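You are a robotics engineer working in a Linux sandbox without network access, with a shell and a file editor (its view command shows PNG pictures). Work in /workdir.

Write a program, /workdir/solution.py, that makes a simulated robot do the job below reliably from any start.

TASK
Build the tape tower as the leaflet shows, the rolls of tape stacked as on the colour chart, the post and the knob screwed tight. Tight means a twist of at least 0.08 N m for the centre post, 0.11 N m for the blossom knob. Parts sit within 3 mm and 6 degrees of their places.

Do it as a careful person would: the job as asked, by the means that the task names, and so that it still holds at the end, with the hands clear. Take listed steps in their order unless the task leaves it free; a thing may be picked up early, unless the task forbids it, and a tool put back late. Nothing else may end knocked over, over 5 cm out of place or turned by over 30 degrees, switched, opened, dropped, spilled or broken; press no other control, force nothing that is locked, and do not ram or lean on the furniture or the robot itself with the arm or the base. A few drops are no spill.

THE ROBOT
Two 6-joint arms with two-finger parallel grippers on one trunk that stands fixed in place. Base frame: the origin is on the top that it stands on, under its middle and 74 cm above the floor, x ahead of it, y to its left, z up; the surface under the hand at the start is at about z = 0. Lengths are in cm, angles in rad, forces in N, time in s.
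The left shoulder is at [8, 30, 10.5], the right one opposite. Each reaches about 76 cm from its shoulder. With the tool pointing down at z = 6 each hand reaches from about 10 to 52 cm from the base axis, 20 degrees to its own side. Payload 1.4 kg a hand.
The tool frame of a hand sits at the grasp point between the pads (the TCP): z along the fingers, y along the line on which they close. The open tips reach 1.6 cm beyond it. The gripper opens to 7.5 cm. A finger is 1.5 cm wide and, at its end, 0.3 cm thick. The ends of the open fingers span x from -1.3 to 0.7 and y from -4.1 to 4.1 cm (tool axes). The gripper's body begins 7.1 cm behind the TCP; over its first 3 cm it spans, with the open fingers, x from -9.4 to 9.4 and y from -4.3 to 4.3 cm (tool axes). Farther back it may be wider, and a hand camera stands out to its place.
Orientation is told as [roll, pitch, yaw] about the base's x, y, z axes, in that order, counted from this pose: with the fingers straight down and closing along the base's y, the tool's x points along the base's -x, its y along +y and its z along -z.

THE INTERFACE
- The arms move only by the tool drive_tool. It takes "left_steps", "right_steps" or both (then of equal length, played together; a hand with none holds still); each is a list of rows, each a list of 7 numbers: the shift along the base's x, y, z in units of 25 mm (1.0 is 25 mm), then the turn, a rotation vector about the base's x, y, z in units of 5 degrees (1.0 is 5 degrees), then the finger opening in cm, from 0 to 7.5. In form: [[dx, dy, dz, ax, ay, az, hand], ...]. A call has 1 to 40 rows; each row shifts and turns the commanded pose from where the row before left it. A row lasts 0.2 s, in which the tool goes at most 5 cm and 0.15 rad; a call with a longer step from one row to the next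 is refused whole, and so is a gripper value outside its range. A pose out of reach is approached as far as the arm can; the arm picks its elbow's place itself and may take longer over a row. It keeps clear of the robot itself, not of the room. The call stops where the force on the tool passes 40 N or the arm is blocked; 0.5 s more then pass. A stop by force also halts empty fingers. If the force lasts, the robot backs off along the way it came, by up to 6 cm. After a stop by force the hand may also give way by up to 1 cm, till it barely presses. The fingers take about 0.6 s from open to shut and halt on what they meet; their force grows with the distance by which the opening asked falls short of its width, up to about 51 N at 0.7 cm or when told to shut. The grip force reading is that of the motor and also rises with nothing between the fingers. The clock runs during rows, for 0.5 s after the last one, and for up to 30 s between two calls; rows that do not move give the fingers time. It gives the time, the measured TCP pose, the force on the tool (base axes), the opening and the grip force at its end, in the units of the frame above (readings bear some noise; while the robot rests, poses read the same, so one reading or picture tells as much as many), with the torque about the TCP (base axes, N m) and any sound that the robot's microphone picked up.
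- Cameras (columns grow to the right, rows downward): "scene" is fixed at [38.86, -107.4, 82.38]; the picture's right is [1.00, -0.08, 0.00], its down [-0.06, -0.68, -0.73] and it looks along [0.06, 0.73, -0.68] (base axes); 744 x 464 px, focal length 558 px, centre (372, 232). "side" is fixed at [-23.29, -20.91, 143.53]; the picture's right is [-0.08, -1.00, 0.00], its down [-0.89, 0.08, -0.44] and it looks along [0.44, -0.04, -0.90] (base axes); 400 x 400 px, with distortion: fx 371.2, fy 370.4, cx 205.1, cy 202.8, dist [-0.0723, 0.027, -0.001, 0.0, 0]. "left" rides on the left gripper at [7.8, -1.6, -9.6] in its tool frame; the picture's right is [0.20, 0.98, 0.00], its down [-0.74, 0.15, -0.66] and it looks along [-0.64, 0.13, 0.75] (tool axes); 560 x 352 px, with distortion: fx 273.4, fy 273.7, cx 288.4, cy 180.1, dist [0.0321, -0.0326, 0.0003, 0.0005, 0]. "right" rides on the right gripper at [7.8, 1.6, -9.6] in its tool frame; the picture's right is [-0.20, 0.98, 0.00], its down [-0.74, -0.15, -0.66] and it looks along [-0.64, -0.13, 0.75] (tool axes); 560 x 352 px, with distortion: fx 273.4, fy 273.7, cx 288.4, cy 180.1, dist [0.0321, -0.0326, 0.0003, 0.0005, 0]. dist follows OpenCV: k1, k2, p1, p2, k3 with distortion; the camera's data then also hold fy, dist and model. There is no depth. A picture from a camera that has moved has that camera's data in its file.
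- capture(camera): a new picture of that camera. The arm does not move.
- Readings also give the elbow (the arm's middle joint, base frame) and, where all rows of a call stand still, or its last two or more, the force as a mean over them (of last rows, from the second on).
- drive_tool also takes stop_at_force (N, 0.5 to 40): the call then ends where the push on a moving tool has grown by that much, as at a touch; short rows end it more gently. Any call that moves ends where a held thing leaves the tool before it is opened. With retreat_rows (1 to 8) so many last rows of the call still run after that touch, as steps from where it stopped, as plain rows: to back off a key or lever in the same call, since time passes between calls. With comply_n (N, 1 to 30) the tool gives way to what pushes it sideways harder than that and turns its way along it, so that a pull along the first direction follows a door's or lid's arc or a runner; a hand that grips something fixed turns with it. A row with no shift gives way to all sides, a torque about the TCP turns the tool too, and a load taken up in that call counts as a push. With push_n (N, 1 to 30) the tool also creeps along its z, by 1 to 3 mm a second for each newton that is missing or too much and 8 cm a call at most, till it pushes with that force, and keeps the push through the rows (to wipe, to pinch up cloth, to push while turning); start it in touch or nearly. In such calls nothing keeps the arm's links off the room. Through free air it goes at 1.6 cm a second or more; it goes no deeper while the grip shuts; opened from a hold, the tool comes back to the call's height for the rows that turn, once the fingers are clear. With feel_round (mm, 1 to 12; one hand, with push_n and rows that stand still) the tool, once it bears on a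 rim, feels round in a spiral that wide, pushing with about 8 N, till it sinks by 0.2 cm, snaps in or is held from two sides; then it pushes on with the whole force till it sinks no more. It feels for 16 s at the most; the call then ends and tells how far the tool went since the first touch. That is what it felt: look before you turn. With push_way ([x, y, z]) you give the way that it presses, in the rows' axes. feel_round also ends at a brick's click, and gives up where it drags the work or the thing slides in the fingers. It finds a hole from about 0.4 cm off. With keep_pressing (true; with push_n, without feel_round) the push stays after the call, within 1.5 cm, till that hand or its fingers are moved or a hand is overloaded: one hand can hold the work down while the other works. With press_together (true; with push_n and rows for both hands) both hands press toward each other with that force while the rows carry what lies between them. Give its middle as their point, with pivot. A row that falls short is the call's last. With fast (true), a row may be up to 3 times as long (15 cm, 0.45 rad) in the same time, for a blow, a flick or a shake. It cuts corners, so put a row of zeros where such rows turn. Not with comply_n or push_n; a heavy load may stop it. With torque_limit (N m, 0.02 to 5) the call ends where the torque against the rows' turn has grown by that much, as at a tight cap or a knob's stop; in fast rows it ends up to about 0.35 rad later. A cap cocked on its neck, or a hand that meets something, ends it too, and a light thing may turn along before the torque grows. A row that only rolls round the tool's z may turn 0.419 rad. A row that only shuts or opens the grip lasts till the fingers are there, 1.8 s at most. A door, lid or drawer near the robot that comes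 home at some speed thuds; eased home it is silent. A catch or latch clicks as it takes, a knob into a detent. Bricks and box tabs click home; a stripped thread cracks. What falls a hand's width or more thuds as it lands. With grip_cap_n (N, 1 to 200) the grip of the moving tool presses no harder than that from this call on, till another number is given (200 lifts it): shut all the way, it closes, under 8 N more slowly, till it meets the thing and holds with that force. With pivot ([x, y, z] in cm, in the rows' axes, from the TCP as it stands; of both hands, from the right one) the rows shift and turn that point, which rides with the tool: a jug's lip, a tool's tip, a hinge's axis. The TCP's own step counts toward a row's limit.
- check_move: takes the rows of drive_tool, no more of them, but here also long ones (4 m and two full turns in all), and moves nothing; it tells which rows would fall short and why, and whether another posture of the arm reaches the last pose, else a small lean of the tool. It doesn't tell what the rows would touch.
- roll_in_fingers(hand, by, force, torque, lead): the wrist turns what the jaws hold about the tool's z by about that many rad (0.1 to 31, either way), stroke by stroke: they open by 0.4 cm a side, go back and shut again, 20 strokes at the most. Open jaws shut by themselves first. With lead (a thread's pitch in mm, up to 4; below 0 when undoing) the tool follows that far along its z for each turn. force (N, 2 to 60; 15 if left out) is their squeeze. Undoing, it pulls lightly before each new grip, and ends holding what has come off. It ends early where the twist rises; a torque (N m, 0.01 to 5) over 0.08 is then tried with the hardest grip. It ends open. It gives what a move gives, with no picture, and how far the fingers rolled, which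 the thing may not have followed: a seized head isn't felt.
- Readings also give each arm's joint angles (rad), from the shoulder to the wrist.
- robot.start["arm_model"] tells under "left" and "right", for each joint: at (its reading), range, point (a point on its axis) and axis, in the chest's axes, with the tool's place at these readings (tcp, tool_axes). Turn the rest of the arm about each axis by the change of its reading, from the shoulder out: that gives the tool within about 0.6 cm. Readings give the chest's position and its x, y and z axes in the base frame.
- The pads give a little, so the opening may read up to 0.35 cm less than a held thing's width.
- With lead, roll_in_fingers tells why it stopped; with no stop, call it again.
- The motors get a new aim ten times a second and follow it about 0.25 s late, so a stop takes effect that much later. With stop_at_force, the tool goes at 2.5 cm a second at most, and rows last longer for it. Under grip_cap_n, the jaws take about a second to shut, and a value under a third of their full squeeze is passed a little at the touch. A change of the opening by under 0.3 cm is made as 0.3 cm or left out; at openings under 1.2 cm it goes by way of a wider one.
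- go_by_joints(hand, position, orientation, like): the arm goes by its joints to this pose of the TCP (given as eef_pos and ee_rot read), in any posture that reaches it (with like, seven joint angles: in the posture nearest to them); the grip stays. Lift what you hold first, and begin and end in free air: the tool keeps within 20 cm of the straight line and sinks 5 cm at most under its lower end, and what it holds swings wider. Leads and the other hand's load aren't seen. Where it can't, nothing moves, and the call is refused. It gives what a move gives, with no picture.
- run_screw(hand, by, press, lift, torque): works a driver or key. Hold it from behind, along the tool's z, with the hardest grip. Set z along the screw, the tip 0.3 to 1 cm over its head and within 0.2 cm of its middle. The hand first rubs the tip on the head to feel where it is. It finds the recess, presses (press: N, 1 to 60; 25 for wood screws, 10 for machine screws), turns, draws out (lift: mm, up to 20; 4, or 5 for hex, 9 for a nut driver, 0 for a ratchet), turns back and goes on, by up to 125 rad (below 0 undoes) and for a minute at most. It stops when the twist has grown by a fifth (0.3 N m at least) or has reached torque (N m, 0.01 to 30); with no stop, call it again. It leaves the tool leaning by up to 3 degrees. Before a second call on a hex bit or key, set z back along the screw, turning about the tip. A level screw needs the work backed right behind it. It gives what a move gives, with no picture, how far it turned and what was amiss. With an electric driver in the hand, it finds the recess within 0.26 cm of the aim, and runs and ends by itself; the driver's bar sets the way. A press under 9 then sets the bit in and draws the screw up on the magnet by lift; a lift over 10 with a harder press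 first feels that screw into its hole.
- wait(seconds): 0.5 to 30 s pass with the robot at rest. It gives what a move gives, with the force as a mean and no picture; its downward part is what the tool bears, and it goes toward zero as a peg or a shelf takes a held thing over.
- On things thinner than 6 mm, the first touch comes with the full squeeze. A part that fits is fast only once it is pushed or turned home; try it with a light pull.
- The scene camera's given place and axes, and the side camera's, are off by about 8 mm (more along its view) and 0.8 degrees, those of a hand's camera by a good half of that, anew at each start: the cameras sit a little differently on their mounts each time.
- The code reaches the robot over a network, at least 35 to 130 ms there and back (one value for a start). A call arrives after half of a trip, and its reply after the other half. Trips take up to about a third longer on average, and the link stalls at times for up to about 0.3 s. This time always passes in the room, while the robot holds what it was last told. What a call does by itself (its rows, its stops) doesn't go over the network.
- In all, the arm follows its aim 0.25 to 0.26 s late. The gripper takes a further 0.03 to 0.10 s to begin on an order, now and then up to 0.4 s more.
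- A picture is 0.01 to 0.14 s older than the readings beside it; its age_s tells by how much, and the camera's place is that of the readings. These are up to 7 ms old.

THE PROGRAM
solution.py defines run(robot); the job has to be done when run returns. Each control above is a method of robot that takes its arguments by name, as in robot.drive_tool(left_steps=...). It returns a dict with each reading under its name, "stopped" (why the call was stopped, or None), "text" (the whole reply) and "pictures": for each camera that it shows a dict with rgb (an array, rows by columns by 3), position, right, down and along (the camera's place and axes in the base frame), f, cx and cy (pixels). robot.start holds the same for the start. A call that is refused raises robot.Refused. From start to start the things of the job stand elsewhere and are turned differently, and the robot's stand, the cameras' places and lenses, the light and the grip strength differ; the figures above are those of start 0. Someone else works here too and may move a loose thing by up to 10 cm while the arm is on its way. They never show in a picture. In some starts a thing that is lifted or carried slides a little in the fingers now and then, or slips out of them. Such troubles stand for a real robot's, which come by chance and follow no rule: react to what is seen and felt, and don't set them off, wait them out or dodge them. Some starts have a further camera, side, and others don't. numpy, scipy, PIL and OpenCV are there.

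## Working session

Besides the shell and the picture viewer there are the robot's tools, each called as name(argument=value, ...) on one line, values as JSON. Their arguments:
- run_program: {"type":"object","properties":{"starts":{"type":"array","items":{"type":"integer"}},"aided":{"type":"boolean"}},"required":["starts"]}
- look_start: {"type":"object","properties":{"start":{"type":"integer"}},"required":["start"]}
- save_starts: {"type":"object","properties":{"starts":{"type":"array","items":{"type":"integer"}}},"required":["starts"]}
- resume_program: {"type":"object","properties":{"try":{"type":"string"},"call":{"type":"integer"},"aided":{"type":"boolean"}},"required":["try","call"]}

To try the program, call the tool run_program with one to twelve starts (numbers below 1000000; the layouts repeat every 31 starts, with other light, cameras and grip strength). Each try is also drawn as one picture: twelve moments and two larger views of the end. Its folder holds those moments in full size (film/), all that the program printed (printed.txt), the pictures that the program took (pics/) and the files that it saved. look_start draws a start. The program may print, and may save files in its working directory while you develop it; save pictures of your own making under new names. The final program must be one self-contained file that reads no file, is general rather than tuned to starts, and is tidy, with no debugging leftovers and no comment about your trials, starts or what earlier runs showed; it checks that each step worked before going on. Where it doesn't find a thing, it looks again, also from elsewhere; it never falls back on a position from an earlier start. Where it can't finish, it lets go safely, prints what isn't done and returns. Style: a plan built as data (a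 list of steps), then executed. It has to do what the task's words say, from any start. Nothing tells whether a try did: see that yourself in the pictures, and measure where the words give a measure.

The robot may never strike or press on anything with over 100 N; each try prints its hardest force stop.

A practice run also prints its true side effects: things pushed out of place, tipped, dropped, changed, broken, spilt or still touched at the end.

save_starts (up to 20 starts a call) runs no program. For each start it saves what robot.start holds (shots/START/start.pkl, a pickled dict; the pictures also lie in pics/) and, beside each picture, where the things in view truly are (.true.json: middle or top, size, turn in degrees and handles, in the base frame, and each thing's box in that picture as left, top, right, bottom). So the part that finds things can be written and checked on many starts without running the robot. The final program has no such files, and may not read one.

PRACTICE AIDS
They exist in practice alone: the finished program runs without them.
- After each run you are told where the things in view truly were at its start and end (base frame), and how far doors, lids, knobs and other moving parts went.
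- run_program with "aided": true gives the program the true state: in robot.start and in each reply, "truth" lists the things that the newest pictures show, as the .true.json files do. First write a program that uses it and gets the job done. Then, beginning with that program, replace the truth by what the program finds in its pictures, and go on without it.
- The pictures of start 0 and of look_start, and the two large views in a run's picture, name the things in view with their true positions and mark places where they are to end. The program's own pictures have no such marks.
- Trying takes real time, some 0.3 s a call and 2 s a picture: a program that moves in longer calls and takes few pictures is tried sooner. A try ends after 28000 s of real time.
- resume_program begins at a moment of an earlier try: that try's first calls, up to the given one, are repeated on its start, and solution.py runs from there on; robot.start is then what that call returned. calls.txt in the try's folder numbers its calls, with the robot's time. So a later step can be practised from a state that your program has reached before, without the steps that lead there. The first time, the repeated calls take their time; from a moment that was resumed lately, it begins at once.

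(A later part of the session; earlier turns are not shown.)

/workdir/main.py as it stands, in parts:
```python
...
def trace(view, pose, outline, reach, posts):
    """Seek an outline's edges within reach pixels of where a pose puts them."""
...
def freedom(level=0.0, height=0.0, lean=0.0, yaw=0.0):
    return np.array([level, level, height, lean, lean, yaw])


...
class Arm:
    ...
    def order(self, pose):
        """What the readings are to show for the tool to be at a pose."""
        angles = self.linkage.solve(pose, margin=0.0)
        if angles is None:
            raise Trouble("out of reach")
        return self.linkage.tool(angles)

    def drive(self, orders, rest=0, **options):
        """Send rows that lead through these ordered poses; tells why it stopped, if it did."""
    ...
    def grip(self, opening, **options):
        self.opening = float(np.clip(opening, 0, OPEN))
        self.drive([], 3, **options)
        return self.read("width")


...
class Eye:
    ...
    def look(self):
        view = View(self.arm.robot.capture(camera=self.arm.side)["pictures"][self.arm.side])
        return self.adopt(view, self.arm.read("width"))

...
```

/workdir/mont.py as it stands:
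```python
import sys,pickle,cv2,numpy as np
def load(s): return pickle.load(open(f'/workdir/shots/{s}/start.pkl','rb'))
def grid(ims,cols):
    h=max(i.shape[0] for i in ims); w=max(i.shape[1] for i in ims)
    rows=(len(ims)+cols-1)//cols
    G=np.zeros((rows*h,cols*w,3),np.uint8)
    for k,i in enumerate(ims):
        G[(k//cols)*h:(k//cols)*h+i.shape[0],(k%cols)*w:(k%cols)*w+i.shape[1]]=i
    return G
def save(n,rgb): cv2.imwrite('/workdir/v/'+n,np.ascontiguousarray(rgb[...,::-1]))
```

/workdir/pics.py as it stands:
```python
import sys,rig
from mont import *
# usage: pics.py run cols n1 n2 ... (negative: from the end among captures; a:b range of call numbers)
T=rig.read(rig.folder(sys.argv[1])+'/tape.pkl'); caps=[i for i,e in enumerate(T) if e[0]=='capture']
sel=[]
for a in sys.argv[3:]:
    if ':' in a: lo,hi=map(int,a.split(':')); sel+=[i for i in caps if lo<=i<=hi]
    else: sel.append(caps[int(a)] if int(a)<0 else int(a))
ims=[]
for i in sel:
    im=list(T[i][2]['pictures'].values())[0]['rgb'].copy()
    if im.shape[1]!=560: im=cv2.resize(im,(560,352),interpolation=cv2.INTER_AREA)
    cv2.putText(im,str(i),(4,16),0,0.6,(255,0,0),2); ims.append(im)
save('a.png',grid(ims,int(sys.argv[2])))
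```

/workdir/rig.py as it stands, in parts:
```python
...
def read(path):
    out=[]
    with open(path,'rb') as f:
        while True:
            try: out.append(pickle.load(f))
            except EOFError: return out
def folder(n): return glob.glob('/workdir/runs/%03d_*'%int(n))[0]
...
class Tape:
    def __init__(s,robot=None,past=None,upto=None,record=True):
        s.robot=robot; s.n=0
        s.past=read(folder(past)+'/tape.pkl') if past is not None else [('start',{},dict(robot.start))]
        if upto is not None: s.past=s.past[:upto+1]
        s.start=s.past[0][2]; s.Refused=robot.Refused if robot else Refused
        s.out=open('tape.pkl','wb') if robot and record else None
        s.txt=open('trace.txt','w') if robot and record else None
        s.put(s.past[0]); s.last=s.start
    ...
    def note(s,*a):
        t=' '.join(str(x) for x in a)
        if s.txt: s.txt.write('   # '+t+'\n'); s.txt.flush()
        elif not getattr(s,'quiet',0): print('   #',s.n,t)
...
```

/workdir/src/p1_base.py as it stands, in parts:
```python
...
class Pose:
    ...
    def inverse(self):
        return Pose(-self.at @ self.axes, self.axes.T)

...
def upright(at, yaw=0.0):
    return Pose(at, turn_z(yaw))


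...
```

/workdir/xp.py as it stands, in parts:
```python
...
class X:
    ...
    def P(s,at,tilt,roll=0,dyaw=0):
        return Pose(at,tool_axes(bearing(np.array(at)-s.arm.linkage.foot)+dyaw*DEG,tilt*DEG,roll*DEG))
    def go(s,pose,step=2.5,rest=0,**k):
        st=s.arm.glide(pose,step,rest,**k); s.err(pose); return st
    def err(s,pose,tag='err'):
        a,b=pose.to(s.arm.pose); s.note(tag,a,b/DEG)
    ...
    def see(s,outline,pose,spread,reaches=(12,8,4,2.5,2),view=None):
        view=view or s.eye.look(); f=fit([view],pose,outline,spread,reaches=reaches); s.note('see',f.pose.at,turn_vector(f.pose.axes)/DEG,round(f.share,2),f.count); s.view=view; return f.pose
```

resume_program(try="006_start13", call=27)

```text
start 13: the program ran to its end; ended at 64 s after 19 calls; force stops 0; side effects: tower post is still touched; picture: runs/007_start13/film.png
truly, at the start (base frame, cm): wooden spindle middle [54.6, -25.4, 3.8], turned -140.0 degrees; wooden spindle middle [58.5, -13.0, 3.8], turned -71.0 degrees; wooden spindle middle [39.9, -4.8, 3.8], turned 70.0 degrees; red tape roll middle [28.0, -15.5, 0.8], turned -92.0 degrees; orange tape roll middle [52.0, -37.2, 0.8], turned 137.0 degrees; yellow tape roll middle [25.5, -30.1, 0.8], turned -87.0 degrees; white tape roll middle [53.2, -8.3, 0.8], turned 108.0 degrees; blue tape roll middle [33.1, -43.6, 0.8], turned 55.0 degrees; teal tape roll middle [36.6, -9.9, 0.8], turned -119.0 degrees; green tape roll middle [73.3, -47.5, 0.8], turned -39.0 degrees; grey tape roll middle [18.5, -11.0, 0.8], turned 84.0 degrees; black tape roll middle [29.6, 8.4, 0.8], turned -7.0 degrees; brown tape roll middle [47.4, -52.5, 0.8], turned 86.0 degrees; purple tape roll middle [17.3, -21.6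, 0.8], turned 38.0 degrees; pink tape roll middle [55.9, -47.7, 0.8], turned 153.0 degrees; pink top plate middle [65.9, -30.4, 1.0], turned 133.0 degrees
truly, at the end (base frame, cm): wooden spindle middle [54.6, -25.4, 3.8], turned -140.0 degrees; wooden spindle middle [58.5, -13.0, 3.8], turned -71.0 degrees; wooden spindle middle [39.9, -4.8, 3.8], turned 70.0 degrees; red tape roll middle [28.0, -15.5, 0.8], turned -92.0 degrees; orange tape roll middle [52.0, -37.2, 0.8], turned 137.0 degrees; yellow tape roll middle [25.5, -30.1, 0.8], turned -87.0 degrees; white tape roll middle [53.2, -8.3, 0.8], turned 108.0 degrees; blue tape roll middle [33.1, -43.6, 0.8], turned 55.0 degrees; teal tape roll middle [36.6, -9.9, 0.8], turned -119.0 degrees; green tape roll middle [73.3, -47.5, 0.8], turned -39.0 degrees; grey tape roll middle [18.5, -11.0, 0.8], turned 84.0 degrees; black tape roll middle [29.6, 8.4, 0.8], turned -7.0 degrees; brown tape roll middle [47.4, -52.5, 0.8], turned 86.0 degrees; purple tape roll middle [17.3, -21.6, 0.8], turned 38.0 degrees; pink tape roll middle [55.9, -47.7, 0.8], turned 153.0 degrees; pink top plate middle [65.9, -30.4, 1.0], turned 133.0 degrees
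```

```bash
cd /workdir && ls runs; tail -n +55 runs/007*/trace.txt | cut -c1-420
```

```text
003_start13
004_start13
005_start13
006_start13
007_start13
28 drive_tool r=n2 d[0.0, 0.0, 0.0] r[0.0, 0.0, 0.0] w0.0 -> t29.6 [41.74, -22.04, 9.61] F[-5.1, -1.5, -2.0] T[0.0, 0.0, 0.02] w1.93/16.9
   # err [ 0.07 -0.06  0.1 ] [-0.1  -0.09 -0.02]
29 drive_tool r=n2 d[0.0, 0.0, 0.0] r[0.0, 0.0, 0.0] w0.0 -> t30.5 [41.73, -21.99, 9.62] F[-3.5, -1.1, -0.5] T[-0.04, 0.01, 0.03] w1.93/16.0
   # err [ 0.06 -0.01  0.11] [-0.1  -0.09  0.1 ]
30 drive_tool r=n2 d[0.0, 0.0, 0.0] r[0.0, 0.0, 0.0] w0.0 -> t31.5 [41.72, -21.92, 9.6] F[-3.3, 0.4, -2.7] T[-0.01, 0.03, 0.01] w1.93/15.6
   # err [0.05 0.06 0.09] [-0.1  -0.09  0.27]
31 drive_tool r=n2 d[0.0, 0.0, 0.0] r[0.0, 0.0, 0.0] w0.0 -> t32.4 [41.79, -22.07, 9.64] F[-0.5, 0.6, -0.6] T[0.05, 0.0, 0.02] w1.93/15.9
   # err [ 0.12 -0.09  0.14] [-0.06 -0.2   0.1 ]
32 drive_tool r=n2 d[0.0, 0.0, 0.0] r[0.0, 0.0, 0.0] w0.0 -> t33.4 [41.73, -21.87, 9.65] F[5.6, 1.5, 0.7] T[-0.07, 0.04, 0.02] w1.93/16.2
   # err [0.06 0.11 0.15] [-0.03 -0.31  0.39]
33 wait seconds=1.0 -> t35.0 [41.71, -21.99, 9.6] F[0.2, 0.0, -0.5] T[0.0, 0.01, -0.01] w1.93/15.5
   # err [ 0.04 -0.01  0.09] [-0.1  -0.09  0.27]
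34 wait seconds=1.0 -> t36.5 [41.68, -21.95, 9.59] F[-4.1, -2.6, -3.2] T[0.01, -0.04, 0.01] w1.93/16.1
   # err [0.01 0.03 0.09] [ 0.01 -0.06  0.27]
35 wait seconds=1.0 -> t38.0 [41.71, -21.98, 9.61] F[1.3, -0.3, -0.9] T[0.01, -0.02, -0.05] w1.93/15.9
   # err [ 0.04 -0.    0.11] [ 0.04 -0.17  0.27]
36 drive_tool r=n10 d[0.0, 0.0, 0.0] r[0.0, 0.0, 0.0] w0.0 -> t40.7 [41.75, -22.03, 9.63] F[3.5, 1.7, 0.2] T[0.01, 0.01, -0.06] w1.93/15.8
   # err [ 0.08 -0.05  0.13] [-0.06 -0.2   0.16]
37 capture camera=right
   # see [ 41.55 -21.3    4.55] [-0.27 -0.47 15.87] 0.77 20
38 drive_tool r=n6 d[0.0, -0.07, -1.08] r[0.2, 0.5, 0.1] w0.0 -> t42.5 [41.59, -22.0, 8.58] F[1.5, 0.0, -0.1] T[-0.03, -0.01, -0.04] w1.93/15.8
   # err [-0.04  0.03 -0.04] [ 0.03  0.11 -0.01]
39 capture camera=right
40 drive_tool r=n10 d[-0.01, 0.01, -1.8] r[0.0, -0.0, -0.0] w0.0 stop_at_force=6 -> t43.7 [41.59, -22.0, 8.55] F[-1.2, -0.1, -0.2] T[-0.04, 0.01, 0.0] w1.93/15.8 STOP stopped in row 3 (right hand): the force on the tool changed by as much as was asked; the commanded pose now lies on the row's line, as far along as the tool got
   # err [-0.04  0.03  1.73] [0.06 0.   0.06]
   # post [ 41.35 -21.25   3.47]
41 capture camera=right
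42 drive_tool r=n3 d[0.0, 0.0, 0.0] r[0.0, 0.0, 0.0] w0.0 -> t45.0 [41.59, -21.99, 8.53] F[-1.9, -0.4, -0.2] T[0.01, 0.0, 0.0] w1.93/16.2
   # post [ 41.35 -21.24   3.45]
43 drive_tool r=n3 d[0.0, 0.0, 0.0] r[0.0, 0.0, 0.0] w0.0 push_n=8 -> t46.1 [41.57, -22.08, 7.62] F[0.2, -0.1, 1.4] T[0.0, -0.01, -0.01] w1.93/15.9
   # post [ 41.33 -21.34   2.54]
44 capture camera=right
45 drive_tool r=n3 d[0.0, 0.0, 0.0] r[0.0, 0.0, 0.0] w0.0 push_n=8 feel_round=4 -> t63.6 [41.55, -21.94, 7.27] F[1.9, 1.0, 10.4] T[0.03, -0.03, 0.02] w1.93/15.9 | the right tool went since the first touch: [0.0, 0.01, -0.26]
   # post [ 41.56 -21.19   2.21]
46 capture camera=right
```

```bash
cd /workdir && cat > zoom.py <<'EOF'
import sys,rig
from mont import *
# usage: zoom.py run cols x0 y0 x1 y1 scale n...
T=rig.read(rig.folder(sys.argv[1])+'/tape.pkl'); x0,y0,x1,y1,k=map(int,sys.argv[3:8]); caps=[i for i,e in enumerate(T) if e[0]=='capture']
sel=[]
for a in sys.argv[8:]:
    if ':' in a: lo,hi=map(int,a.split(':')); sel+=[i for i in caps if lo<=i<=hi]
    else: sel.append(caps[int(a)] if int(a)<0 else int(a))
ims=[]
for i in sel:
    im=cv2.resize(list(T[i][2]['pictures'].values())[0]['rgb'][y0:y1,x0:x1],None,fx=k,fy=k,interpolation=cv2.INTER_CUBIC)
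    cv2.putText(im,str(i),(4,16),0,0.6,(255,0,0),2); ims.append(im)
save('a.png',grid(ims,int(sys.argv[2])))
EOF
python3 zoom.py 7 5 250 80 330 290 3 37:46; python3 -c "
import rig
T=rig.read('runs/007_start13/tape.pkl'); print({k:v for k,v in T[45][2].items() if not k.startswith('left') and k!='text'})"
```

```text
{'stopped': None, 'time': 63.6, 'right_eef_pos': [41.55, -21.94, 7.27], 'right_ee_rot': [-0.028, -0.028, 0.293], 'right_force': [1.9, 1.0, 10.4], 'right_mean force': [0.41, 0.0, 8.77], 'right_torque': [0.03, -0.03, 0.02], 'right_width': 1.93, 'right_finger_force': 15.9, 'right_joint angles': [0.241, 0.515, 0.0, 1.379, 1.22, 1.597, -0.052], 'right_elbow': [20.6, -26.4, 33.49], "right joints allow a turn about the tool's z of": [2.094, -2.094], 'the right tool went since the first touch': [0.0, 0.01, -0.26], 'chest position': [0.01, -0.01, 10.5], 'chest axes': [[1.0, 0.0, 0.0001], [0.0, 1.0, -0.0001], [-0.0001, 0.0001, 1.0]], 'pictures': {}}
```

View /workdir/v/a.png

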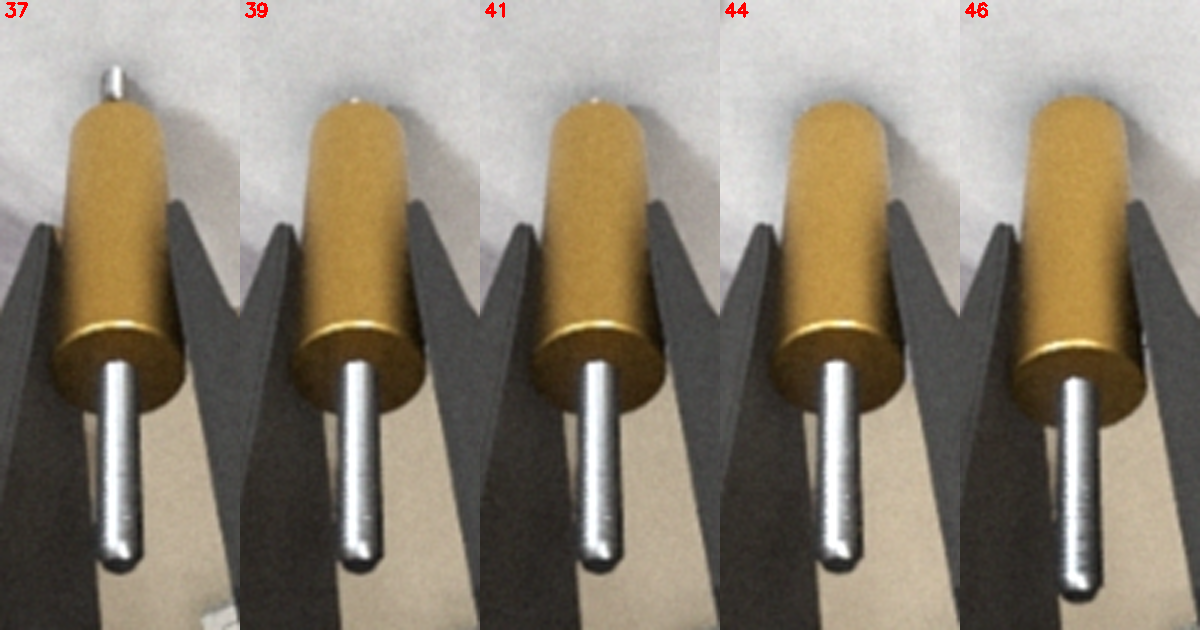

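```bash
cd /workdir && sed -i '$d' solution.py && cat >> solution.py <<'EOF'
    def meas():
        v=x.eye.look(); bb=x.see(base_outline,b,freedom(1,.3,.02,.2),view=v); pp=x.see(post_outline,upright(bb.at+UP*2.3),freedom(.05,.4,.03),view=v)
        x.note('rel',(bb.inverse()@pp).at)
    arm.drive([],4,push_n=4); meas()
    for k in range(9):
        arm.reply=x.r.roll_in_fingers(hand='right',by=3.2,force=15,lead=1.0,torque=0.15); meas()
EOF
echo '[7,44]' > resume.json
```

```text
(no output)
```

resume_program(try="007_start13", call=44)

```text
start 13: the program ran to its end; ended at 330 s after 20 calls; force stops 0; side effects: none; picture: runs/008_start13/film.png
truly, at the start (base frame, cm): wooden spindle middle [54.6, -25.4, 3.8], turned -140.0 degrees; wooden spindle middle [58.5, -13.0, 3.8], turned -71.0 degrees; wooden spindle middle [39.9, -4.8, 3.8], turned 70.0 degrees; red tape roll middle [28.0, -15.5, 0.8], turned -92.0 degrees; orange tape roll middle [52.0, -37.2, 0.8], turned 137.0 degrees; yellow tape roll middle [25.5, -30.1, 0.8], turned -87.0 degrees; white tape roll middle [53.2, -8.3, 0.8], turned 108.0 degrees; blue tape roll middle [33.1, -43.6, 0.8], turned 55.0 degrees; teal tape roll middle [36.6, -9.9, 0.8], turned -119.0 degrees; green tape roll middle [73.3, -47.5, 0.8], turned -39.0 degrees; grey tape roll middle [18.5, -11.0, 0.8], turned 84.0 degrees; black tape roll middle [29.6, 8.4, 0.8], turned -7.0 degrees; brown tape roll middle [47.4, -52.5, 0.8], turned 86.0 degrees; purple tape roll middle [17.3, -21.6, 0.8], turned 38.0 degrees; pink tape roll middle [55.9, -47.7, 0.8], turned 153.0 degrees; pink top plate middle [65.9, -30.4, 1.0], turned 133.0 degrees
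truly, at the end (base frame, cm): wooden spindle middle [54.6, -25.4, 3.8], turned -140.0 degrees; wooden spindle middle [58.5, -13.0, 3.8], turned -71.0 degrees; wooden spindle middle [39.9, -4.8, 3.8], turned 70.0 degrees; red tape roll middle [28.0, -15.5, 0.8], turned -92.0 degrees; orange tape roll middle [52.0, -37.2, 0.8], turned 137.0 degrees; yellow tape roll middle [25.5, -30.1, 0.8], turned -87.0 degrees; white tape roll middle [53.2, -8.3, 0.8], turned 108.0 degrees; blue tape roll middle [33.1, -43.6, 0.8], turned 55.0 degrees; teal tape roll middle [36.6, -9.9, 0.8], turned -119.0 degrees; green tape roll middle [73.3, -47.5, 0.8], turned -39.0 degrees; grey tape roll middle [18.5, -11.0, 0.8], turned 84.0 degrees; black tape roll middle [29.6, 8.4, 0.8], turned -7.0 degrees; brown tape roll middle [47.4, -52.5, 0.8], turned 86.0 degrees; purple tape roll middle [17.3, -21.6, 0.8], turned 38.0 degrees; pink tape roll middle [55.9, -47.7, 0.8], turned 153.0 degrees; pink top plate middle [65.9, -30.4, 1.0], turned 133.0 degrees
```

```bash
cd /workdir && sed -n '/^45 /,$p' runs/008*/trace.txt | grep -v capture| cut -c1-520; python3 zoom.py 8 10 240 70 340 290 2 45:99
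```

```text
45 drive_tool r=n4 d[0.0, 0.0, 0.0] r[0.0, 0.0, 0.0] w0.0 push_n=4 -> t48.0 [41.57, -22.1, 7.62] F[2.8, 1.0, 4.8] T[-0.03, 0.07, 0.01] w1.93/15.9
   # see [ 41.47 -21.34  -0.09] [  0.34   0.3  105.49] 0.83 81
   # see [ 41.47 -21.34   2.25] [-0.01 -0.05  0.  ] 0.62 16
   # rel [-0.    0.02  2.34]
47 roll_in_fingers hand=right by=3.2 force=15 lead=1.0 torque=0.15 -> t111.1 [41.34, -21.6, 6.55] F[-1.0, -0.3, -1.0] T[0.0, 0.03, 0.04] w7.51/0.2 | fingers rolled: 1.99 | strokes: 4
   # see [ 41.5  -21.16  -0.04] [  0.22  -0.19 105.72] 0.65 83
   # see [ 41.52 -21.15   2.3 ] [ 1.22  0.21 -0.  ] 0.54 28
   # rel [ 0.02 -0.02  2.34]
49 roll_in_fingers hand=right by=3.2 force=15 lead=1.0 torque=0.15 -> t187.9 [41.52, -21.89, 5.52] F[-1.7, 1.3, 0.1] T[-0.01, 0.02, 0.05] w7.43/0.0 | fingers rolled: 0.052 | strokes: 3
   # see [ 41.55 -21.28  -0.07] [  0.22  -0.23 105.64] 0.57 72
   # see [ 41.55 -21.25   2.3 ] [ 0.72 -0.56  0.  ] 0.38 20
   # rel [ 0.04 -0.01  2.37]
51 roll_in_fingers hand=right by=3.2 force=15 lead=1.0 torque=0.15 -> t266.0 [41.26, -22.41, 5.52] F[-0.2, 0.1, 0.1] T[0.01, 0.04, 0.02] w7.51/0.1 | fingers rolled: 0.052 | strokes: 3
   # see [ 41.57 -21.33  -0.06] [  0.11  -0.37 105.58] 0.53 66
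   # see [ 41.6  -21.32   2.33] [ 1.08 -0.49 -0.  ] 0.37 19
   # rel [ 0.01 -0.04  2.39]
53 roll_in_fingers hand=right by=3.2 force=15 lead=1.0 torque=0.15 -> t318.8 [40.55, -23.02, 3.92] F[-0.6, -0.1, 0.4] T[-0.01, 0.03, 0.01] w0.0/0.1 STOP the grip shut on nothing | fingers rolled: 0.0 | strokes: 0
   # see [ 41.53 -21.24  -0.05] [  0.    -0.04 105.82] 0.59 55
   # see [ 41.52 -21.23   2.23] [-0.13 -0.04  0.  ] 0.59 19
   # rel [0.01 0.   2.28]
55 roll_in_fingers hand=right by=3.2 force=15 lead=1.0 torque=0.15 -> t320.9 [40.55, -23.02, 3.92] F[1.0, -0.1, 0.7] T[0.0, 0.01, 0.05] w0.0/0.0 STOP the jaws are shut, and hold nothing | fingers rolled: 0.0 | strokes: 0
   # see [ 41.53 -21.25  -0.05] [  0.17  -0.32 105.72] 0.67 62
   # see [ 41.53 -21.24   2.22] [-0.25 -0.19  0.  ] 0.69 22
   # rel [ 0.02 -0.01  2.27]
57 roll_in_fingers hand=right by=3.2 force=15 lead=1.0 torque=0.15 -> t323.1 [40.55, -23.01, 3.92] F[-0.5, -0.5, 1.0] T[-0.02, 0.0, 0.01] w0.0/0.1 STOP the jaws are shut, and hold nothing | fingers rolled: 0.0 | strokes: 0
   # see [ 41.52 -21.24  -0.06] [  0.19  -0.24 105.89] 0.65 60
   # see [ 41.52 -21.23   2.22] [-0.19 -0.11 -0.  ] 0.47 15
   # rel [0.02 0.   2.28]
59 roll_in_fingers hand=right by=3.2 force=15 lead=1.0 torque=0.15 -> t325.2 [40.55, -23.01, 3.92] F[0.4, 0.5, 0.3] T[0.01, 0.02, -0.01] w0.0/0.0 STOP the jaws are shut, and hold nothing | fingers rolled: 0.0 | strokes: 0
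   # see [ 41.52 -21.24  -0.05] [  0.06  -0.2  105.88] 0.7 65
   # see [ 41.51 -21.23   2.22] [-0.14 -0.06  0.  ] 0.56 18
   # rel [ 0.02 -0.    2.28]
61 roll_in_fingers hand=right by=3.2 force=15 lead=1.0 torque=0.15 -> t327.6 [40.55, -23.01, 3.92] F[0.5, -0.8, 0.6] T[0.04, 0.04, 0.0] w0.0/0.0 STOP the jaws are shut, and hold nothing | fingers rolled: 0.0 | strokes: 0
   # see [ 41.53 -21.24  -0.05] [  0.06  -0.21 105.94] 0.65 60
   # see [ 41.53 -21.22   2.24] [-0.17 -0.09  0.  ] 0.69 22
   # rel [ 0.02 -0.    2.28]
63 roll_in_fingers hand=right by=3.2 force=15 lead=1.0 torque=0.15 -> t329.7 [40.55, -23.01, 3.92] F[0.6, -0.5, 0.9] T[0.0, 0.02, 0.0] w0.0/0.0 STOP the jaws are shut, and hold nothing | fingers rolled: 0.0 | strokes: 0
   # see [ 41.53 -21.23  -0.05] [ -0.02  -0.2  105.92] 0.63 59
   # see [ 41.52 -21.22   2.24] [-0.12 -0.04  0.  ] 0.56 18
   # rel [ 0.02 -0.    2.29]
```

```bash
cd /workdir && python3 pics.py 8 3 45:56; python3 -c "
import rig
T=rig.read('runs/008_start13/tape.pkl'); print(T[47][2]['text'])" | grep -v left_
```

```text
time: 111.1
right_eef_pos: [41.34, -21.6, 6.55]
right_ee_rot: [-0.019, -0.021, -1.805]
right_force: [-1.0, -0.3, -1.0]
right_mean force: [-0.38, -0.32, -0.02]
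right_torque: [0.0, 0.03, 0.04]
right_width: 7.51
right_finger_force: 0.2
right_joint angles: [0.126, 0.325, 0.0, 1.679, 1.162, 1.585, 1.932]
right_elbow: [16.41, -28.7, 35.5]
chest position: [0.01, -0.01, 10.5]
chest axes: [[1.0, 0.0, 0.0], [0.0, 1.0, 0.0], [0.0, 0.0, 1.0]]
fingers rolled: 1.99
strokes: 4
```

View /workdir/v/a.png

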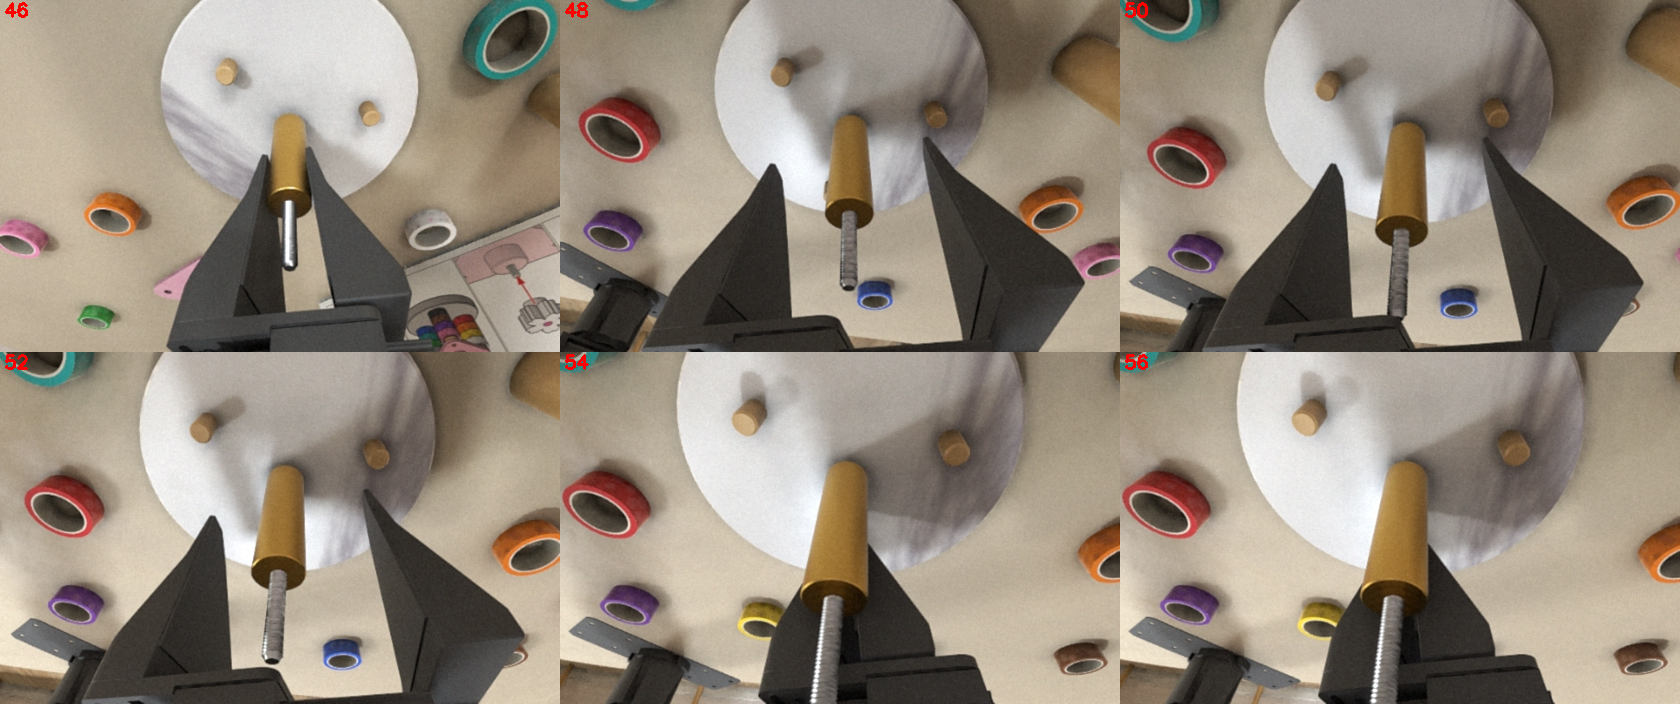

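```bash
cd /workdir && head -n -2 solution.py > s.py && mv s.py solution.py && cat >> solution.py <<'EOF'
    c=np.array([41.45,-21.3,7.4])
    def at(roll): return x.P(c,0,roll)
    def tz(): x.note('TZ',arm.read('torque')[2],arm.read('mean force') if 'right_mean force' in arm.reply else '')
    for r in (50,100): x.go(at(r),2.5); tz()
    for k in range(8):
        arm.grip(3.5); x.go(at(-100),3.5); meas(); arm.grip(0,grip_cap_n=15); tz()
        for r in (-50,0,50,100): x.go(at(r),2.5); tz()
EOF
echo '[8,46]' > resume.json
```

```text
(no output)
```

resume_program(try="008_start13", call=46)

```text
start 13: the program ran to its end; ended at 118 s after 66 calls; force stops 0; side effects: none; picture: runs/009_start13/film.png
truly, at the start (base frame, cm): wooden spindle middle [54.6, -25.4, 3.8], turned -140.0 degrees; wooden spindle middle [58.5, -13.0, 3.8], turned -71.0 degrees; wooden spindle middle [39.9, -4.8, 3.8], turned 70.0 degrees; red tape roll middle [28.0, -15.5, 0.8], turned -92.0 degrees; orange tape roll middle [52.0, -37.2, 0.8], turned 137.0 degrees; yellow tape roll middle [25.5, -30.1, 0.8], turned -87.0 degrees; white tape roll middle [53.2, -8.3, 0.8], turned 108.0 degrees; blue tape roll middle [33.1, -43.6, 0.8], turned 55.0 degrees; teal tape roll middle [36.6, -9.9, 0.8], turned -119.0 degrees; green tape roll middle [73.3, -47.5, 0.8], turned -39.0 degrees; grey tape roll middle [18.5, -11.0, 0.8], turned 84.0 degrees; black tape roll middle [29.6, 8.4, 0.8], turned -7.0 degrees; brown tape roll middle [47.4, -52.5, 0.8], turned 86.0 degrees; purple tape roll middle [17.3, -21.6, 0.8], turned 38.0 degrees; pink tape roll middle [55.9, -47.7, 0.8], turned 153.0 degrees; pink top plate middle [65.9, -30.4, 1.0], turned 133.0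 degrees
truly, at the end (base frame, cm): wooden spindle middle [54.6, -25.4, 3.8], turned -140.0 degrees; wooden spindle middle [58.5, -13.0, 3.8], turned -71.0 degrees; wooden spindle middle [39.9, -4.8, 3.8], turned 70.0 degrees; red tape roll middle [28.0, -15.5, 0.8], turned -92.0 degrees; orange tape roll middle [52.0, -37.2, 0.8], turned 137.0 degrees; yellow tape roll middle [25.5, -30.1, 0.8], turned -87.0 degrees; white tape roll middle [53.2, -8.3, 0.8], turned 108.0 degrees; blue tape roll middle [33.1, -43.6, 0.8], turned 55.0 degrees; teal tape roll middle [36.6, -9.9, 0.8], turned -119.0 degrees; green tape roll middle [73.3, -47.5, 0.8], turned -39.0 degrees; grey tape roll middle [18.5, -11.0, 0.8], turned 84.0 degrees; black tape roll middle [29.6, 8.4, 0.8], turned -7.0 degrees; brown tape roll middle [47.4, -52.5, 0.8], turned 86.0 degrees; purple tape roll middle [17.3, -21.6, 0.8], turned 38.0 degrees; pink tape roll middle [55.9, -47.7, 0.8], turned 153.0 degrees; pink top plate middle [65.9, -30.4, 1.0], turned 133.0 degrees
```

```bash
cd /workdir; sed -n '/^47 /,$p' runs/009*/trace.txt | grep -v -e capture -e TZ -e see| sed -e 's/drive_tool r=//; s/d\[.*w\([0-9.]*\) \(.*\)->/\1 \2/' | tr '\n' '@' | sed 's/@   # err/ e/g; s/@/\n/g' | cut -c1-190
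```

```text
47 n9 0.0  t50.7 [41.38, -21.85, 7.5] F[-5.0, -0.5, 1.5] T[-0.08, 0.0, 0.11] w1.93/15.5 e [-0.09  0.1  -0.  ] [0.3  0.22 0.53]
48 n9 0.0  t53.1 [41.45, -21.57, 7.42] F[3.1, 0.7, 4.1] T[-0.1, 0.17, 0.0] w1.93/15.5 e [0.1  0.19 0.01] [ 0.43 -0.33  0.22]
49 n3 3.5  t54.4 [41.41, -21.58, 7.08] F[-1.2, 0.3, -0.2] T[0.02, 0.05, 0.01] w3.53/0.0
50 n20 3.5  t55.8 [41.58, -21.92, 6.75] F[1.9, -0.5, -0.5] T[0.06, -0.02, 0.08] w3.53/0.0 | right hand out of reach, approached as far as the arm can: row 4 (row 4: joint 6 at its end (1 is 
   # rel [ 0.   -0.03  2.36]
52 n3 0.0 grip_cap_n=15  t58.2 [41.35, -21.89, 6.82] F[-1.4, -0.9, -0.1] T[0.05, -0.04, 0.01] w1.93/13.9
53 n9 0.0  t59.0 [41.36, -21.94, 6.84] F[-1.1, -0.6, 0.2] T[-0.01, -0.01, 0.0] w1.93/14.7 | right hand out of reach, approached as far as the arm can: row 1 (row 1: joint 6 at its end (1 is 
54 n9 0.0  t59.8 [41.36, -21.96, 6.83] F[-1.1, -0.6, 0.5] T[-0.03, -0.03, 0.02] w1.93/14.3 | right hand out of reach, approached as far as the arm can: row 1 (row 1: joint 6 at its end (1 is
55 n9 0.0  t60.5 [41.36, -22.01, 6.84] F[-0.1, 0.8, 0.0] T[-0.05, 0.0, 0.07] w1.93/14.2 | right hand out of reach, approached as far as the arm can: row 1 (row 1: joint 6 at its end (1 is at
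56 n9 0.0  t61.3 [41.36, -22.03, 6.84] F[-0.7, 0.6, 0.6] T[-0.07, 0.01, 0.02] w1.93/14.1 | right hand out of reach, approached as far as the arm can: row 1 (row 1: joint 6 at its end (1 is a
57 n3 3.5  t62.6 [41.41, -22.09, 6.83] F[-0.1, -0.1, 0.4] T[0.0, 0.04, 0.08] w3.53/0.0
58 n20 3.5  t63.4 [41.44, -22.21, 6.8] F[-0.6, 0.6, 1.0] T[0.01, 0.02, 0.1] w3.53/0.1 | right hand out of reach, approached as far as the arm can: row 1 (row 1: joint 6 at its end (1 is at t
   # rel [ 0.01 -0.03  2.33]
60 n3 0.0 grip_cap_n=15  t65.8 [41.31, -22.18, 6.75] F[-0.1, -0.1, -0.2] T[-0.01, 0.01, 0.1] w1.94/8.8
61 n9 0.0  t66.6 [41.32, -22.2, 6.75] F[-1.5, 0.4, 0.0] T[-0.06, -0.04, 0.04] w1.94/8.8 | right hand out of reach, approached as far as the arm can: row 1 (row 1: joint 6 at its end (1 is at
62 n9 0.0  t67.3 [41.32, -22.21, 6.75] F[-1.7, 1.0, 0.3] T[-0.07, -0.05, 0.05] w1.94/9.4 | right hand out of reach, approached as far as the arm can: row 1 (row 1: joint 6 at its end (1 is a
63 n9 0.0  t68.1 [41.32, -22.21, 6.75] F[-0.6, 0.9, -0.1] T[-0.11, -0.1, 0.06] w1.94/8.7 | right hand out of reach, approached as far as the arm can: row 1 (row 1: joint 6 at its end (1 is a
64 n9 0.0  t68.8 [41.31, -22.23, 6.74] F[-1.3, 2.3, 0.4] T[-0.13, -0.06, 0.02] w1.94/9.0 | right hand out of reach, approached as far as the arm can: row 1 (row 1: joint 6 at its end (1 is a
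65 n3 3.5  t70.2 [41.61, -22.46, 6.82] F[0.1, 0.9, 0.4] T[0.01, 0.0, 0.05] w3.55/0.0
66 n20 3.5  t71.0 [41.63, -22.64, 6.83] F[-0.4, -0.4, 0.0] T[-0.01, 0.01, 0.0] w3.55/0.1 | right hand out of reach, approached as far as the arm can: row 1 (row 1: joint 6 at its end (1 is a
   # rel [ 0.03 -0.02  2.32]
68 n3 0.0 grip_cap_n=15  t73.4 [41.15, -22.59, 6.75] F[-1.3, 0.2, 0.3] T[-0.01, -0.17, 0.03] w1.8/12.5
69 n9 0.0  t74.2 [41.15, -22.6, 6.75] F[-2.0, 0.6, 0.0] T[-0.1, -0.18, 0.05] w1.8/12.3 | right hand out of reach, approached as far as the arm can: row 1 (row 1: joint 6 at its end (1 is at 
70 n9 0.0  t74.9 [41.15, -22.62, 6.75] F[-2.2, 0.9, 0.1] T[-0.08, -0.17, 0.0] w1.78/11.9 | right hand out of reach, approached as far as the arm can: row 1 (row 1: joint 6 at its end (1 is a
71 n9 0.0  t75.7 [41.15, -22.62, 6.75] F[-2.1, 1.2, -0.3] T[-0.13, -0.17, -0.02] w1.78/12.3 | right hand out of reach, approached as far as the arm can: row 1 (row 1: joint 6 at its end (1 i
72 n9 0.0  t76.4 [41.14, -22.69, 6.75] F[-1.5, 1.9, 0.5] T[-0.13, -0.13, 0.05] w1.76/10.8 | right hand out of reach, approached as far as the arm can: row 1 (row 1: joint 6 at its end (1 is 
73 n3 3.5  t77.8 [41.52, -22.94, 6.74] F[1.2, -0.5, 1.1] T[0.0, 0.04, 0.01] w3.47/0.0
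74 n20 3.5  t78.5 [41.57, -23.04, 6.74] F[0.9, 0.3, -0.1] T[0.03, 0.04, 0.07] w3.47/0.1 | right hand out of reach, approached as far as the arm can: row 1 (row 1: joint 6 at its end (1 is at
   # rel [ 0.   -0.03  2.31]
76 n3 0.0 grip_cap_n=15  t81.6 [41.02, -23.25, 6.68] F[-0.4, 0.2, -0.5] T[0.0, 0.03, 0.04] w0.0/11.8
77 n9 0.0  t82.3 [41.02, -23.25, 6.68] F[-0.2, -1.1, -0.3] T[0.0, 0.08, -0.01] w0.0/11.3 | right hand out of reach, approached as far as the arm can: row 1 (row 1: joint 6 at its end (1 is a
78 n9 0.0  t83.1 [41.28, -23.38, 6.75] F[-0.8, -1.5, -1.2] T[-0.02, 0.04, 0.07] w0.0/11.2 | right hand out of reach, approached as far as the arm can: row 1 (row 1: joint 6 at its end (1 is 
79 n9 0.0  t83.9 [41.3, -23.39, 6.75] F[1.2, -0.4, 0.3] T[-0.02, 0.02, 0.03] w0.0/11.4 | right hand out of reach, approached as far as the arm can: row 1 (row 1: joint 6 at its end (1 is at 
80 n9 0.0  t84.6 [41.4, -23.51, 6.73] F[-1.8, 0.0, -0.2] T[-0.01, 0.04, 0.06] w0.0/11.2 | right hand out of reach, approached as far as the arm can: row 1 (row 1: joint 6 at its end (1 is at
81 n3 3.5  t86.0 [41.76, -23.57, 6.77] F[0.4, -0.9, -1.0] T[-0.02, -0.02, 0.06] w3.49/0.1
82 n20 3.5  t86.8 [41.78, -23.62, 6.8] F[0.5, -0.9, -0.5] T[-0.02, 0.03, 0.0] w3.49/0.1 | right hand out of reach, approached as far as the arm can: row 1 (row 1: joint 6 at its end (1 is at
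   # rel [ 0.02 -0.02  2.29]
84 n3 0.0 grip_cap_n=15  t89.8 [41.67, -23.57, 6.81] F[-0.5, -1.5, -0.6] T[-0.02, -0.03, 0.06] w0.0/0.5
85 n9 0.0  t90.5 [41.66, -23.61, 6.81] F[-1.2, -0.4, -0.4] T[0.02, 0.0, 0.04] w0.0/0.1 | right hand out of reach, approached as far as the arm can: row 1 (row 1: joint 6 at its end (1 is at 
86 n9 0.0  t91.3 [41.69, -23.69, 6.85] F[-0.6, -0.2, -0.9] T[-0.02, 0.04, 0.08] w0.0/0.7 | right hand out of reach, approached as far as the arm can: row 1 (row 1: joint 6 at its end (1 is a
87 n9 0.0  t92.1 [41.71, -23.77, 6.83] F[-0.2, -0.3, 0.6] T[-0.04, 0.01, 0.02] w0.0/0.5 | right hand out of reach, approached as far as the arm can: row 1 (row 1: joint 6 at its end (1 is at
88 n9 0.0  t92.8 [41.71, -23.81, 6.83] F[1.1, 0.4, 0.2] T[0.0, 0.0, 0.03] w0.0/0.4 | right hand out of reach, approached as far as the arm can: row 1 (row 1: joint 6 at its end (1 is at the 
89 n3 3.5  t94.2 [41.71, -23.82, 6.83] F[-0.3, -0.5, -0.3] T[0.03, 0.01, 0.01] w3.49/0.1
90 n20 3.5  t95.0 [41.75, -23.95, 6.85] F[-1.0, 0.1, -0.4] T[-0.04, 0.02, 0.06] w3.49/0.0 | right hand out of reach, approached as far as the arm can: row 1 (row 1: joint 6 at its end (1 is 
   # rel [ 0.01 -0.01  2.24]
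92 n3 0.0 grip_cap_n=15  t98.0 [41.67, -23.94, 6.77] F[-0.7, -0.4, 0.7] T[-0.04, 0.01, 0.05] w0.0/10.3
93 n9 0.0  t98.8 [41.68, -24.03, 6.79] F[-0.9, -0.1, 0.4] T[0.04, 0.0, 0.07] w0.0/10.0 | right hand out of reach, approached as far as the arm can: row 1 (row 1: joint 6 at its end (1 is at 
94 n9 0.0  t99.5 [41.72, -24.21, 6.8] F[-0.7, -0.4, 0.3] T[-0.01, 0.01, 0.01] w0.0/9.9 | right hand out of reach, approached as far as the arm can: row 1 (row 1: joint 6 at its end (1 is at 
95 n9 0.0  t100.3 [41.73, -24.21, 6.8] F[-0.3, 1.0, -0.1] T[-0.02, -0.02, 0.04] w0.0/10.2 | right hand out of reach, approached as far as the arm can: row 1 (row 1: joint 6 at its end (1 is 
96 n9 0.0  t101.0 [41.73, -24.28, 6.81] F[-0.5, 0.3, -0.1] T[0.0, 0.0, 0.04] w0.0/10.1 | right hand out of reach, approached as far as the arm can: row 1 (row 1: joint 6 at its end (1 is at 
97 n3 3.5  t102.4 [41.73, -24.3, 6.81] F[0.6, -0.3, 0.4] T[0.0, -0.01, 0.04] w3.49/0.0
98 n20 3.5  t103.1 [41.77, -24.41, 6.84] F[2.1, 0.2, 1.0] T[-0.03, 0.01, 0.05] w3.49/0.1 | right hand out of reach, approached as far as the arm can: row 1 (row 1: joint 6 at its end (1 is a
   # rel [ 0.03 -0.02  2.31]
100 n3 0.0 grip_cap_n=15  t106.2 [41.76, -24.41, 6.82] F[1.8, 0.3, -0.2] T[-0.01, 0.01, 0.07] w0.0/0.9
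101 n9 0.0  t106.9 [41.76, -24.42, 6.82] F[1.0, -0.2, 0.1] T[-0.03, -0.02, 0.06] w0.0/0.4 | right hand out of reach, approached as far as the arm can: row 1 (row 1: joint 6 at its end (1 is 
102 n9 0.0  t107.7 [41.75, -24.57, 6.79] F[0.2, -0.1, 1.1] T[-0.01, 0.0, 0.06] w0.0/0.1 | right hand out of reach, approached as far as the arm can: row 1 (row 1: joint 6 at its end (1 is at
103 n9 0.0  t108.4 [41.74, -24.57, 6.79] F[0.8, -0.2, -0.4] T[0.0, -0.01, 0.05] w0.0/0.8 | right hand out of reach, approached as far as the arm can: row 1 (row 1: joint 6 at its end (1 is a
104 n9 0.0  t109.2 [41.74, -24.68, 6.75] F[1.0, -0.3, 1.2] T[-0.03, -0.02, 0.09] w0.0/0.7 | right hand out of reach, approached as far as the arm can: row 1 (row 1: joint 6 at its end (1 is 
105 n3 3.5  t110.6 [41.67, -24.72, 6.85] F[-0.8, 0.1, -1.1] T[0.02, -0.02, 0.03] w3.49/0.0
106 n20 3.5  t111.3 [41.69, -24.83, 6.84] F[-1.0, 0.3, -0.2] T[0.01, 0.03, 0.02] w3.49/0.0 | right hand out of reach, approached as far as the arm can: row 1 (row 1: joint 6 at its end (1 is
   # rel [ 0.01 -0.03  2.29]
108 n3 0.0 grip_cap_n=15  t114.5 [41.7, -24.84, 6.84] F[-1.0, -0.3, 0.3] T[-0.01, 0.01, 0.02] w0.0/10.5
109 n9 0.0  t115.3 [41.69, -24.88, 6.85] F[-1.8, -0.8, 0.0] T[0.04, 0.0, 0.03] w0.0/10.5 | right hand out of reach, approached as far as the arm can: row 1 (row 1: joint 6 at its end (1 is a
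110 n9 0.0  t116.1 [41.74, -25.05, 6.86] F[0.4, 0.4, 0.3] T[-0.04, -0.02, 0.04] w0.0/9.9 | right hand out of reach, approached as far as the arm can: row 1 (row 1: joint 6 at its end (1 is a
111 n9 0.0  t116.8 [41.74, -25.05, 6.86] F[-0.2, 0.4, 0.5] T[-0.02, 0.02, 0.03] w0.0/9.9 | right hand out of reach, approached as far as the arm can: row 1 (row 1: joint 6 at its end (1 is a
112 n9 0.0  t117.6 [41.75, -25.14, 6.88] F[-0.3, -0.1, 0.2] T[0.01, 0.01, 0.0] w0.0/10.6 | right hand out of reach, approached as far as the arm can: row 1 (row 1: joint 6 at its end (1 is a
```

```bash
cd /workdir && head -n -4 solution.py > s.py && mv s.py solution.py && cat >> solution.py <<'EOF'
    def stroke(a,b,**k):
        n=int(abs(b-a)/7)+1; arm.drive([arm.order(at(r)) for r in np.linspace(a,b,n+1)[1:]],**k); x.err(at(b))
    stroke(0,100)
    for k in range(7):
        arm.grip(3.5); stroke(100,-100); meas(); arm.grip(0,grip_cap_n=15)
        for r in (-100,-50,0,50): stroke(r,r+50)
EOF
cat > tr.sh <<'EOF'
# tr.sh run fromcall [tocall]
sed -n "/^$2 /,/^${3:-999999} /p" runs/$(printf %03d $1)_*/trace.txt | grep -v -e capture -e '# see' | sed -e 's/drive_tool [rl]=//; s/, / /g' | tr '\n' '@' | sed 's/@   # / #/g; s/@/\n/g' | cut -c1-${W:-230}
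EOF
echo '[8,46]' > resume.json
```

```text
(no output)
```

resume_program(try="008_start13", call=46)

```text
start 13: the program ran to its end; ended at 184 s after 57 calls; force stops 0; side effects: tower post is still touched; picture: runs/010_start13/film.png
truly, at the start (base frame, cm): wooden spindle middle [54.6, -25.4, 3.8], turned -140.0 degrees; wooden spindle middle [58.5, -13.0, 3.8], turned -71.0 degrees; wooden spindle middle [39.9, -4.8, 3.8], turned 70.0 degrees; red tape roll middle [28.0, -15.5, 0.8], turned -92.0 degrees; orange tape roll middle [52.0, -37.2, 0.8], turned 137.0 degrees; yellow tape roll middle [25.5, -30.1, 0.8], turned -87.0 degrees; white tape roll middle [53.2, -8.3, 0.8], turned 108.0 degrees; blue tape roll middle [33.1, -43.6, 0.8], turned 55.0 degrees; teal tape roll middle [36.6, -9.9, 0.8], turned -119.0 degrees; green tape roll middle [73.3, -47.5, 0.8], turned -39.0 degrees; grey tape roll middle [18.5, -11.0, 0.8], turned 84.0 degrees; black tape roll middle [29.6, 8.4, 0.8], turned -7.0 degrees; brown tape roll middle [47.4, -52.5, 0.8], turned 86.0 degrees; purple tape roll middle [17.3, -21.6, 0.8], turned 38.0 degrees; pink tape roll middle [55.9, -47.7, 0.8], turned 153.0 degrees; pink top plate middle [65.9, -30.4, 1.0], turned 133.0 degrees
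truly, at the end (base frame, cm): wooden spindle middle [54.6, -25.4, 3.8], turned -140.0 degrees; wooden spindle middle [58.5, -13.0, 3.8], turned -71.0 degrees; wooden spindle middle [39.9, -4.8, 3.8], turned 70.0 degrees; red tape roll middle [28.0, -15.5, 0.8], turned -92.0 degrees; orange tape roll middle [52.0, -37.2, 0.8], turned 137.0 degrees; yellow tape roll middle [25.5, -30.1, 0.8], turned -87.0 degrees; white tape roll middle [53.2, -8.3, 0.8], turned 108.0 degrees; blue tape roll middle [33.1, -43.6, 0.8], turned 55.0 degrees; teal tape roll middle [36.6, -9.9, 0.8], turned -119.0 degrees; green tape roll middle [73.3, -47.5, 0.8], turned -39.0 degrees; grey tape roll middle [18.5, -11.0, 0.8], turned 84.0 degrees; black tape roll middle [29.6, 8.4, 0.8], turned -7.0 degrees; brown tape roll middle [47.4, -52.5, 0.8], turned 86.0 degrees; purple tape roll middle [17.3, -21.6, 0.8], turned 38.0 degrees; pink tape roll middle [55.9, -47.7, 0.8], turned 153.0 degrees; pink top plate middle [65.9, -30.4, 1.0], turned 133.0 degrees
```

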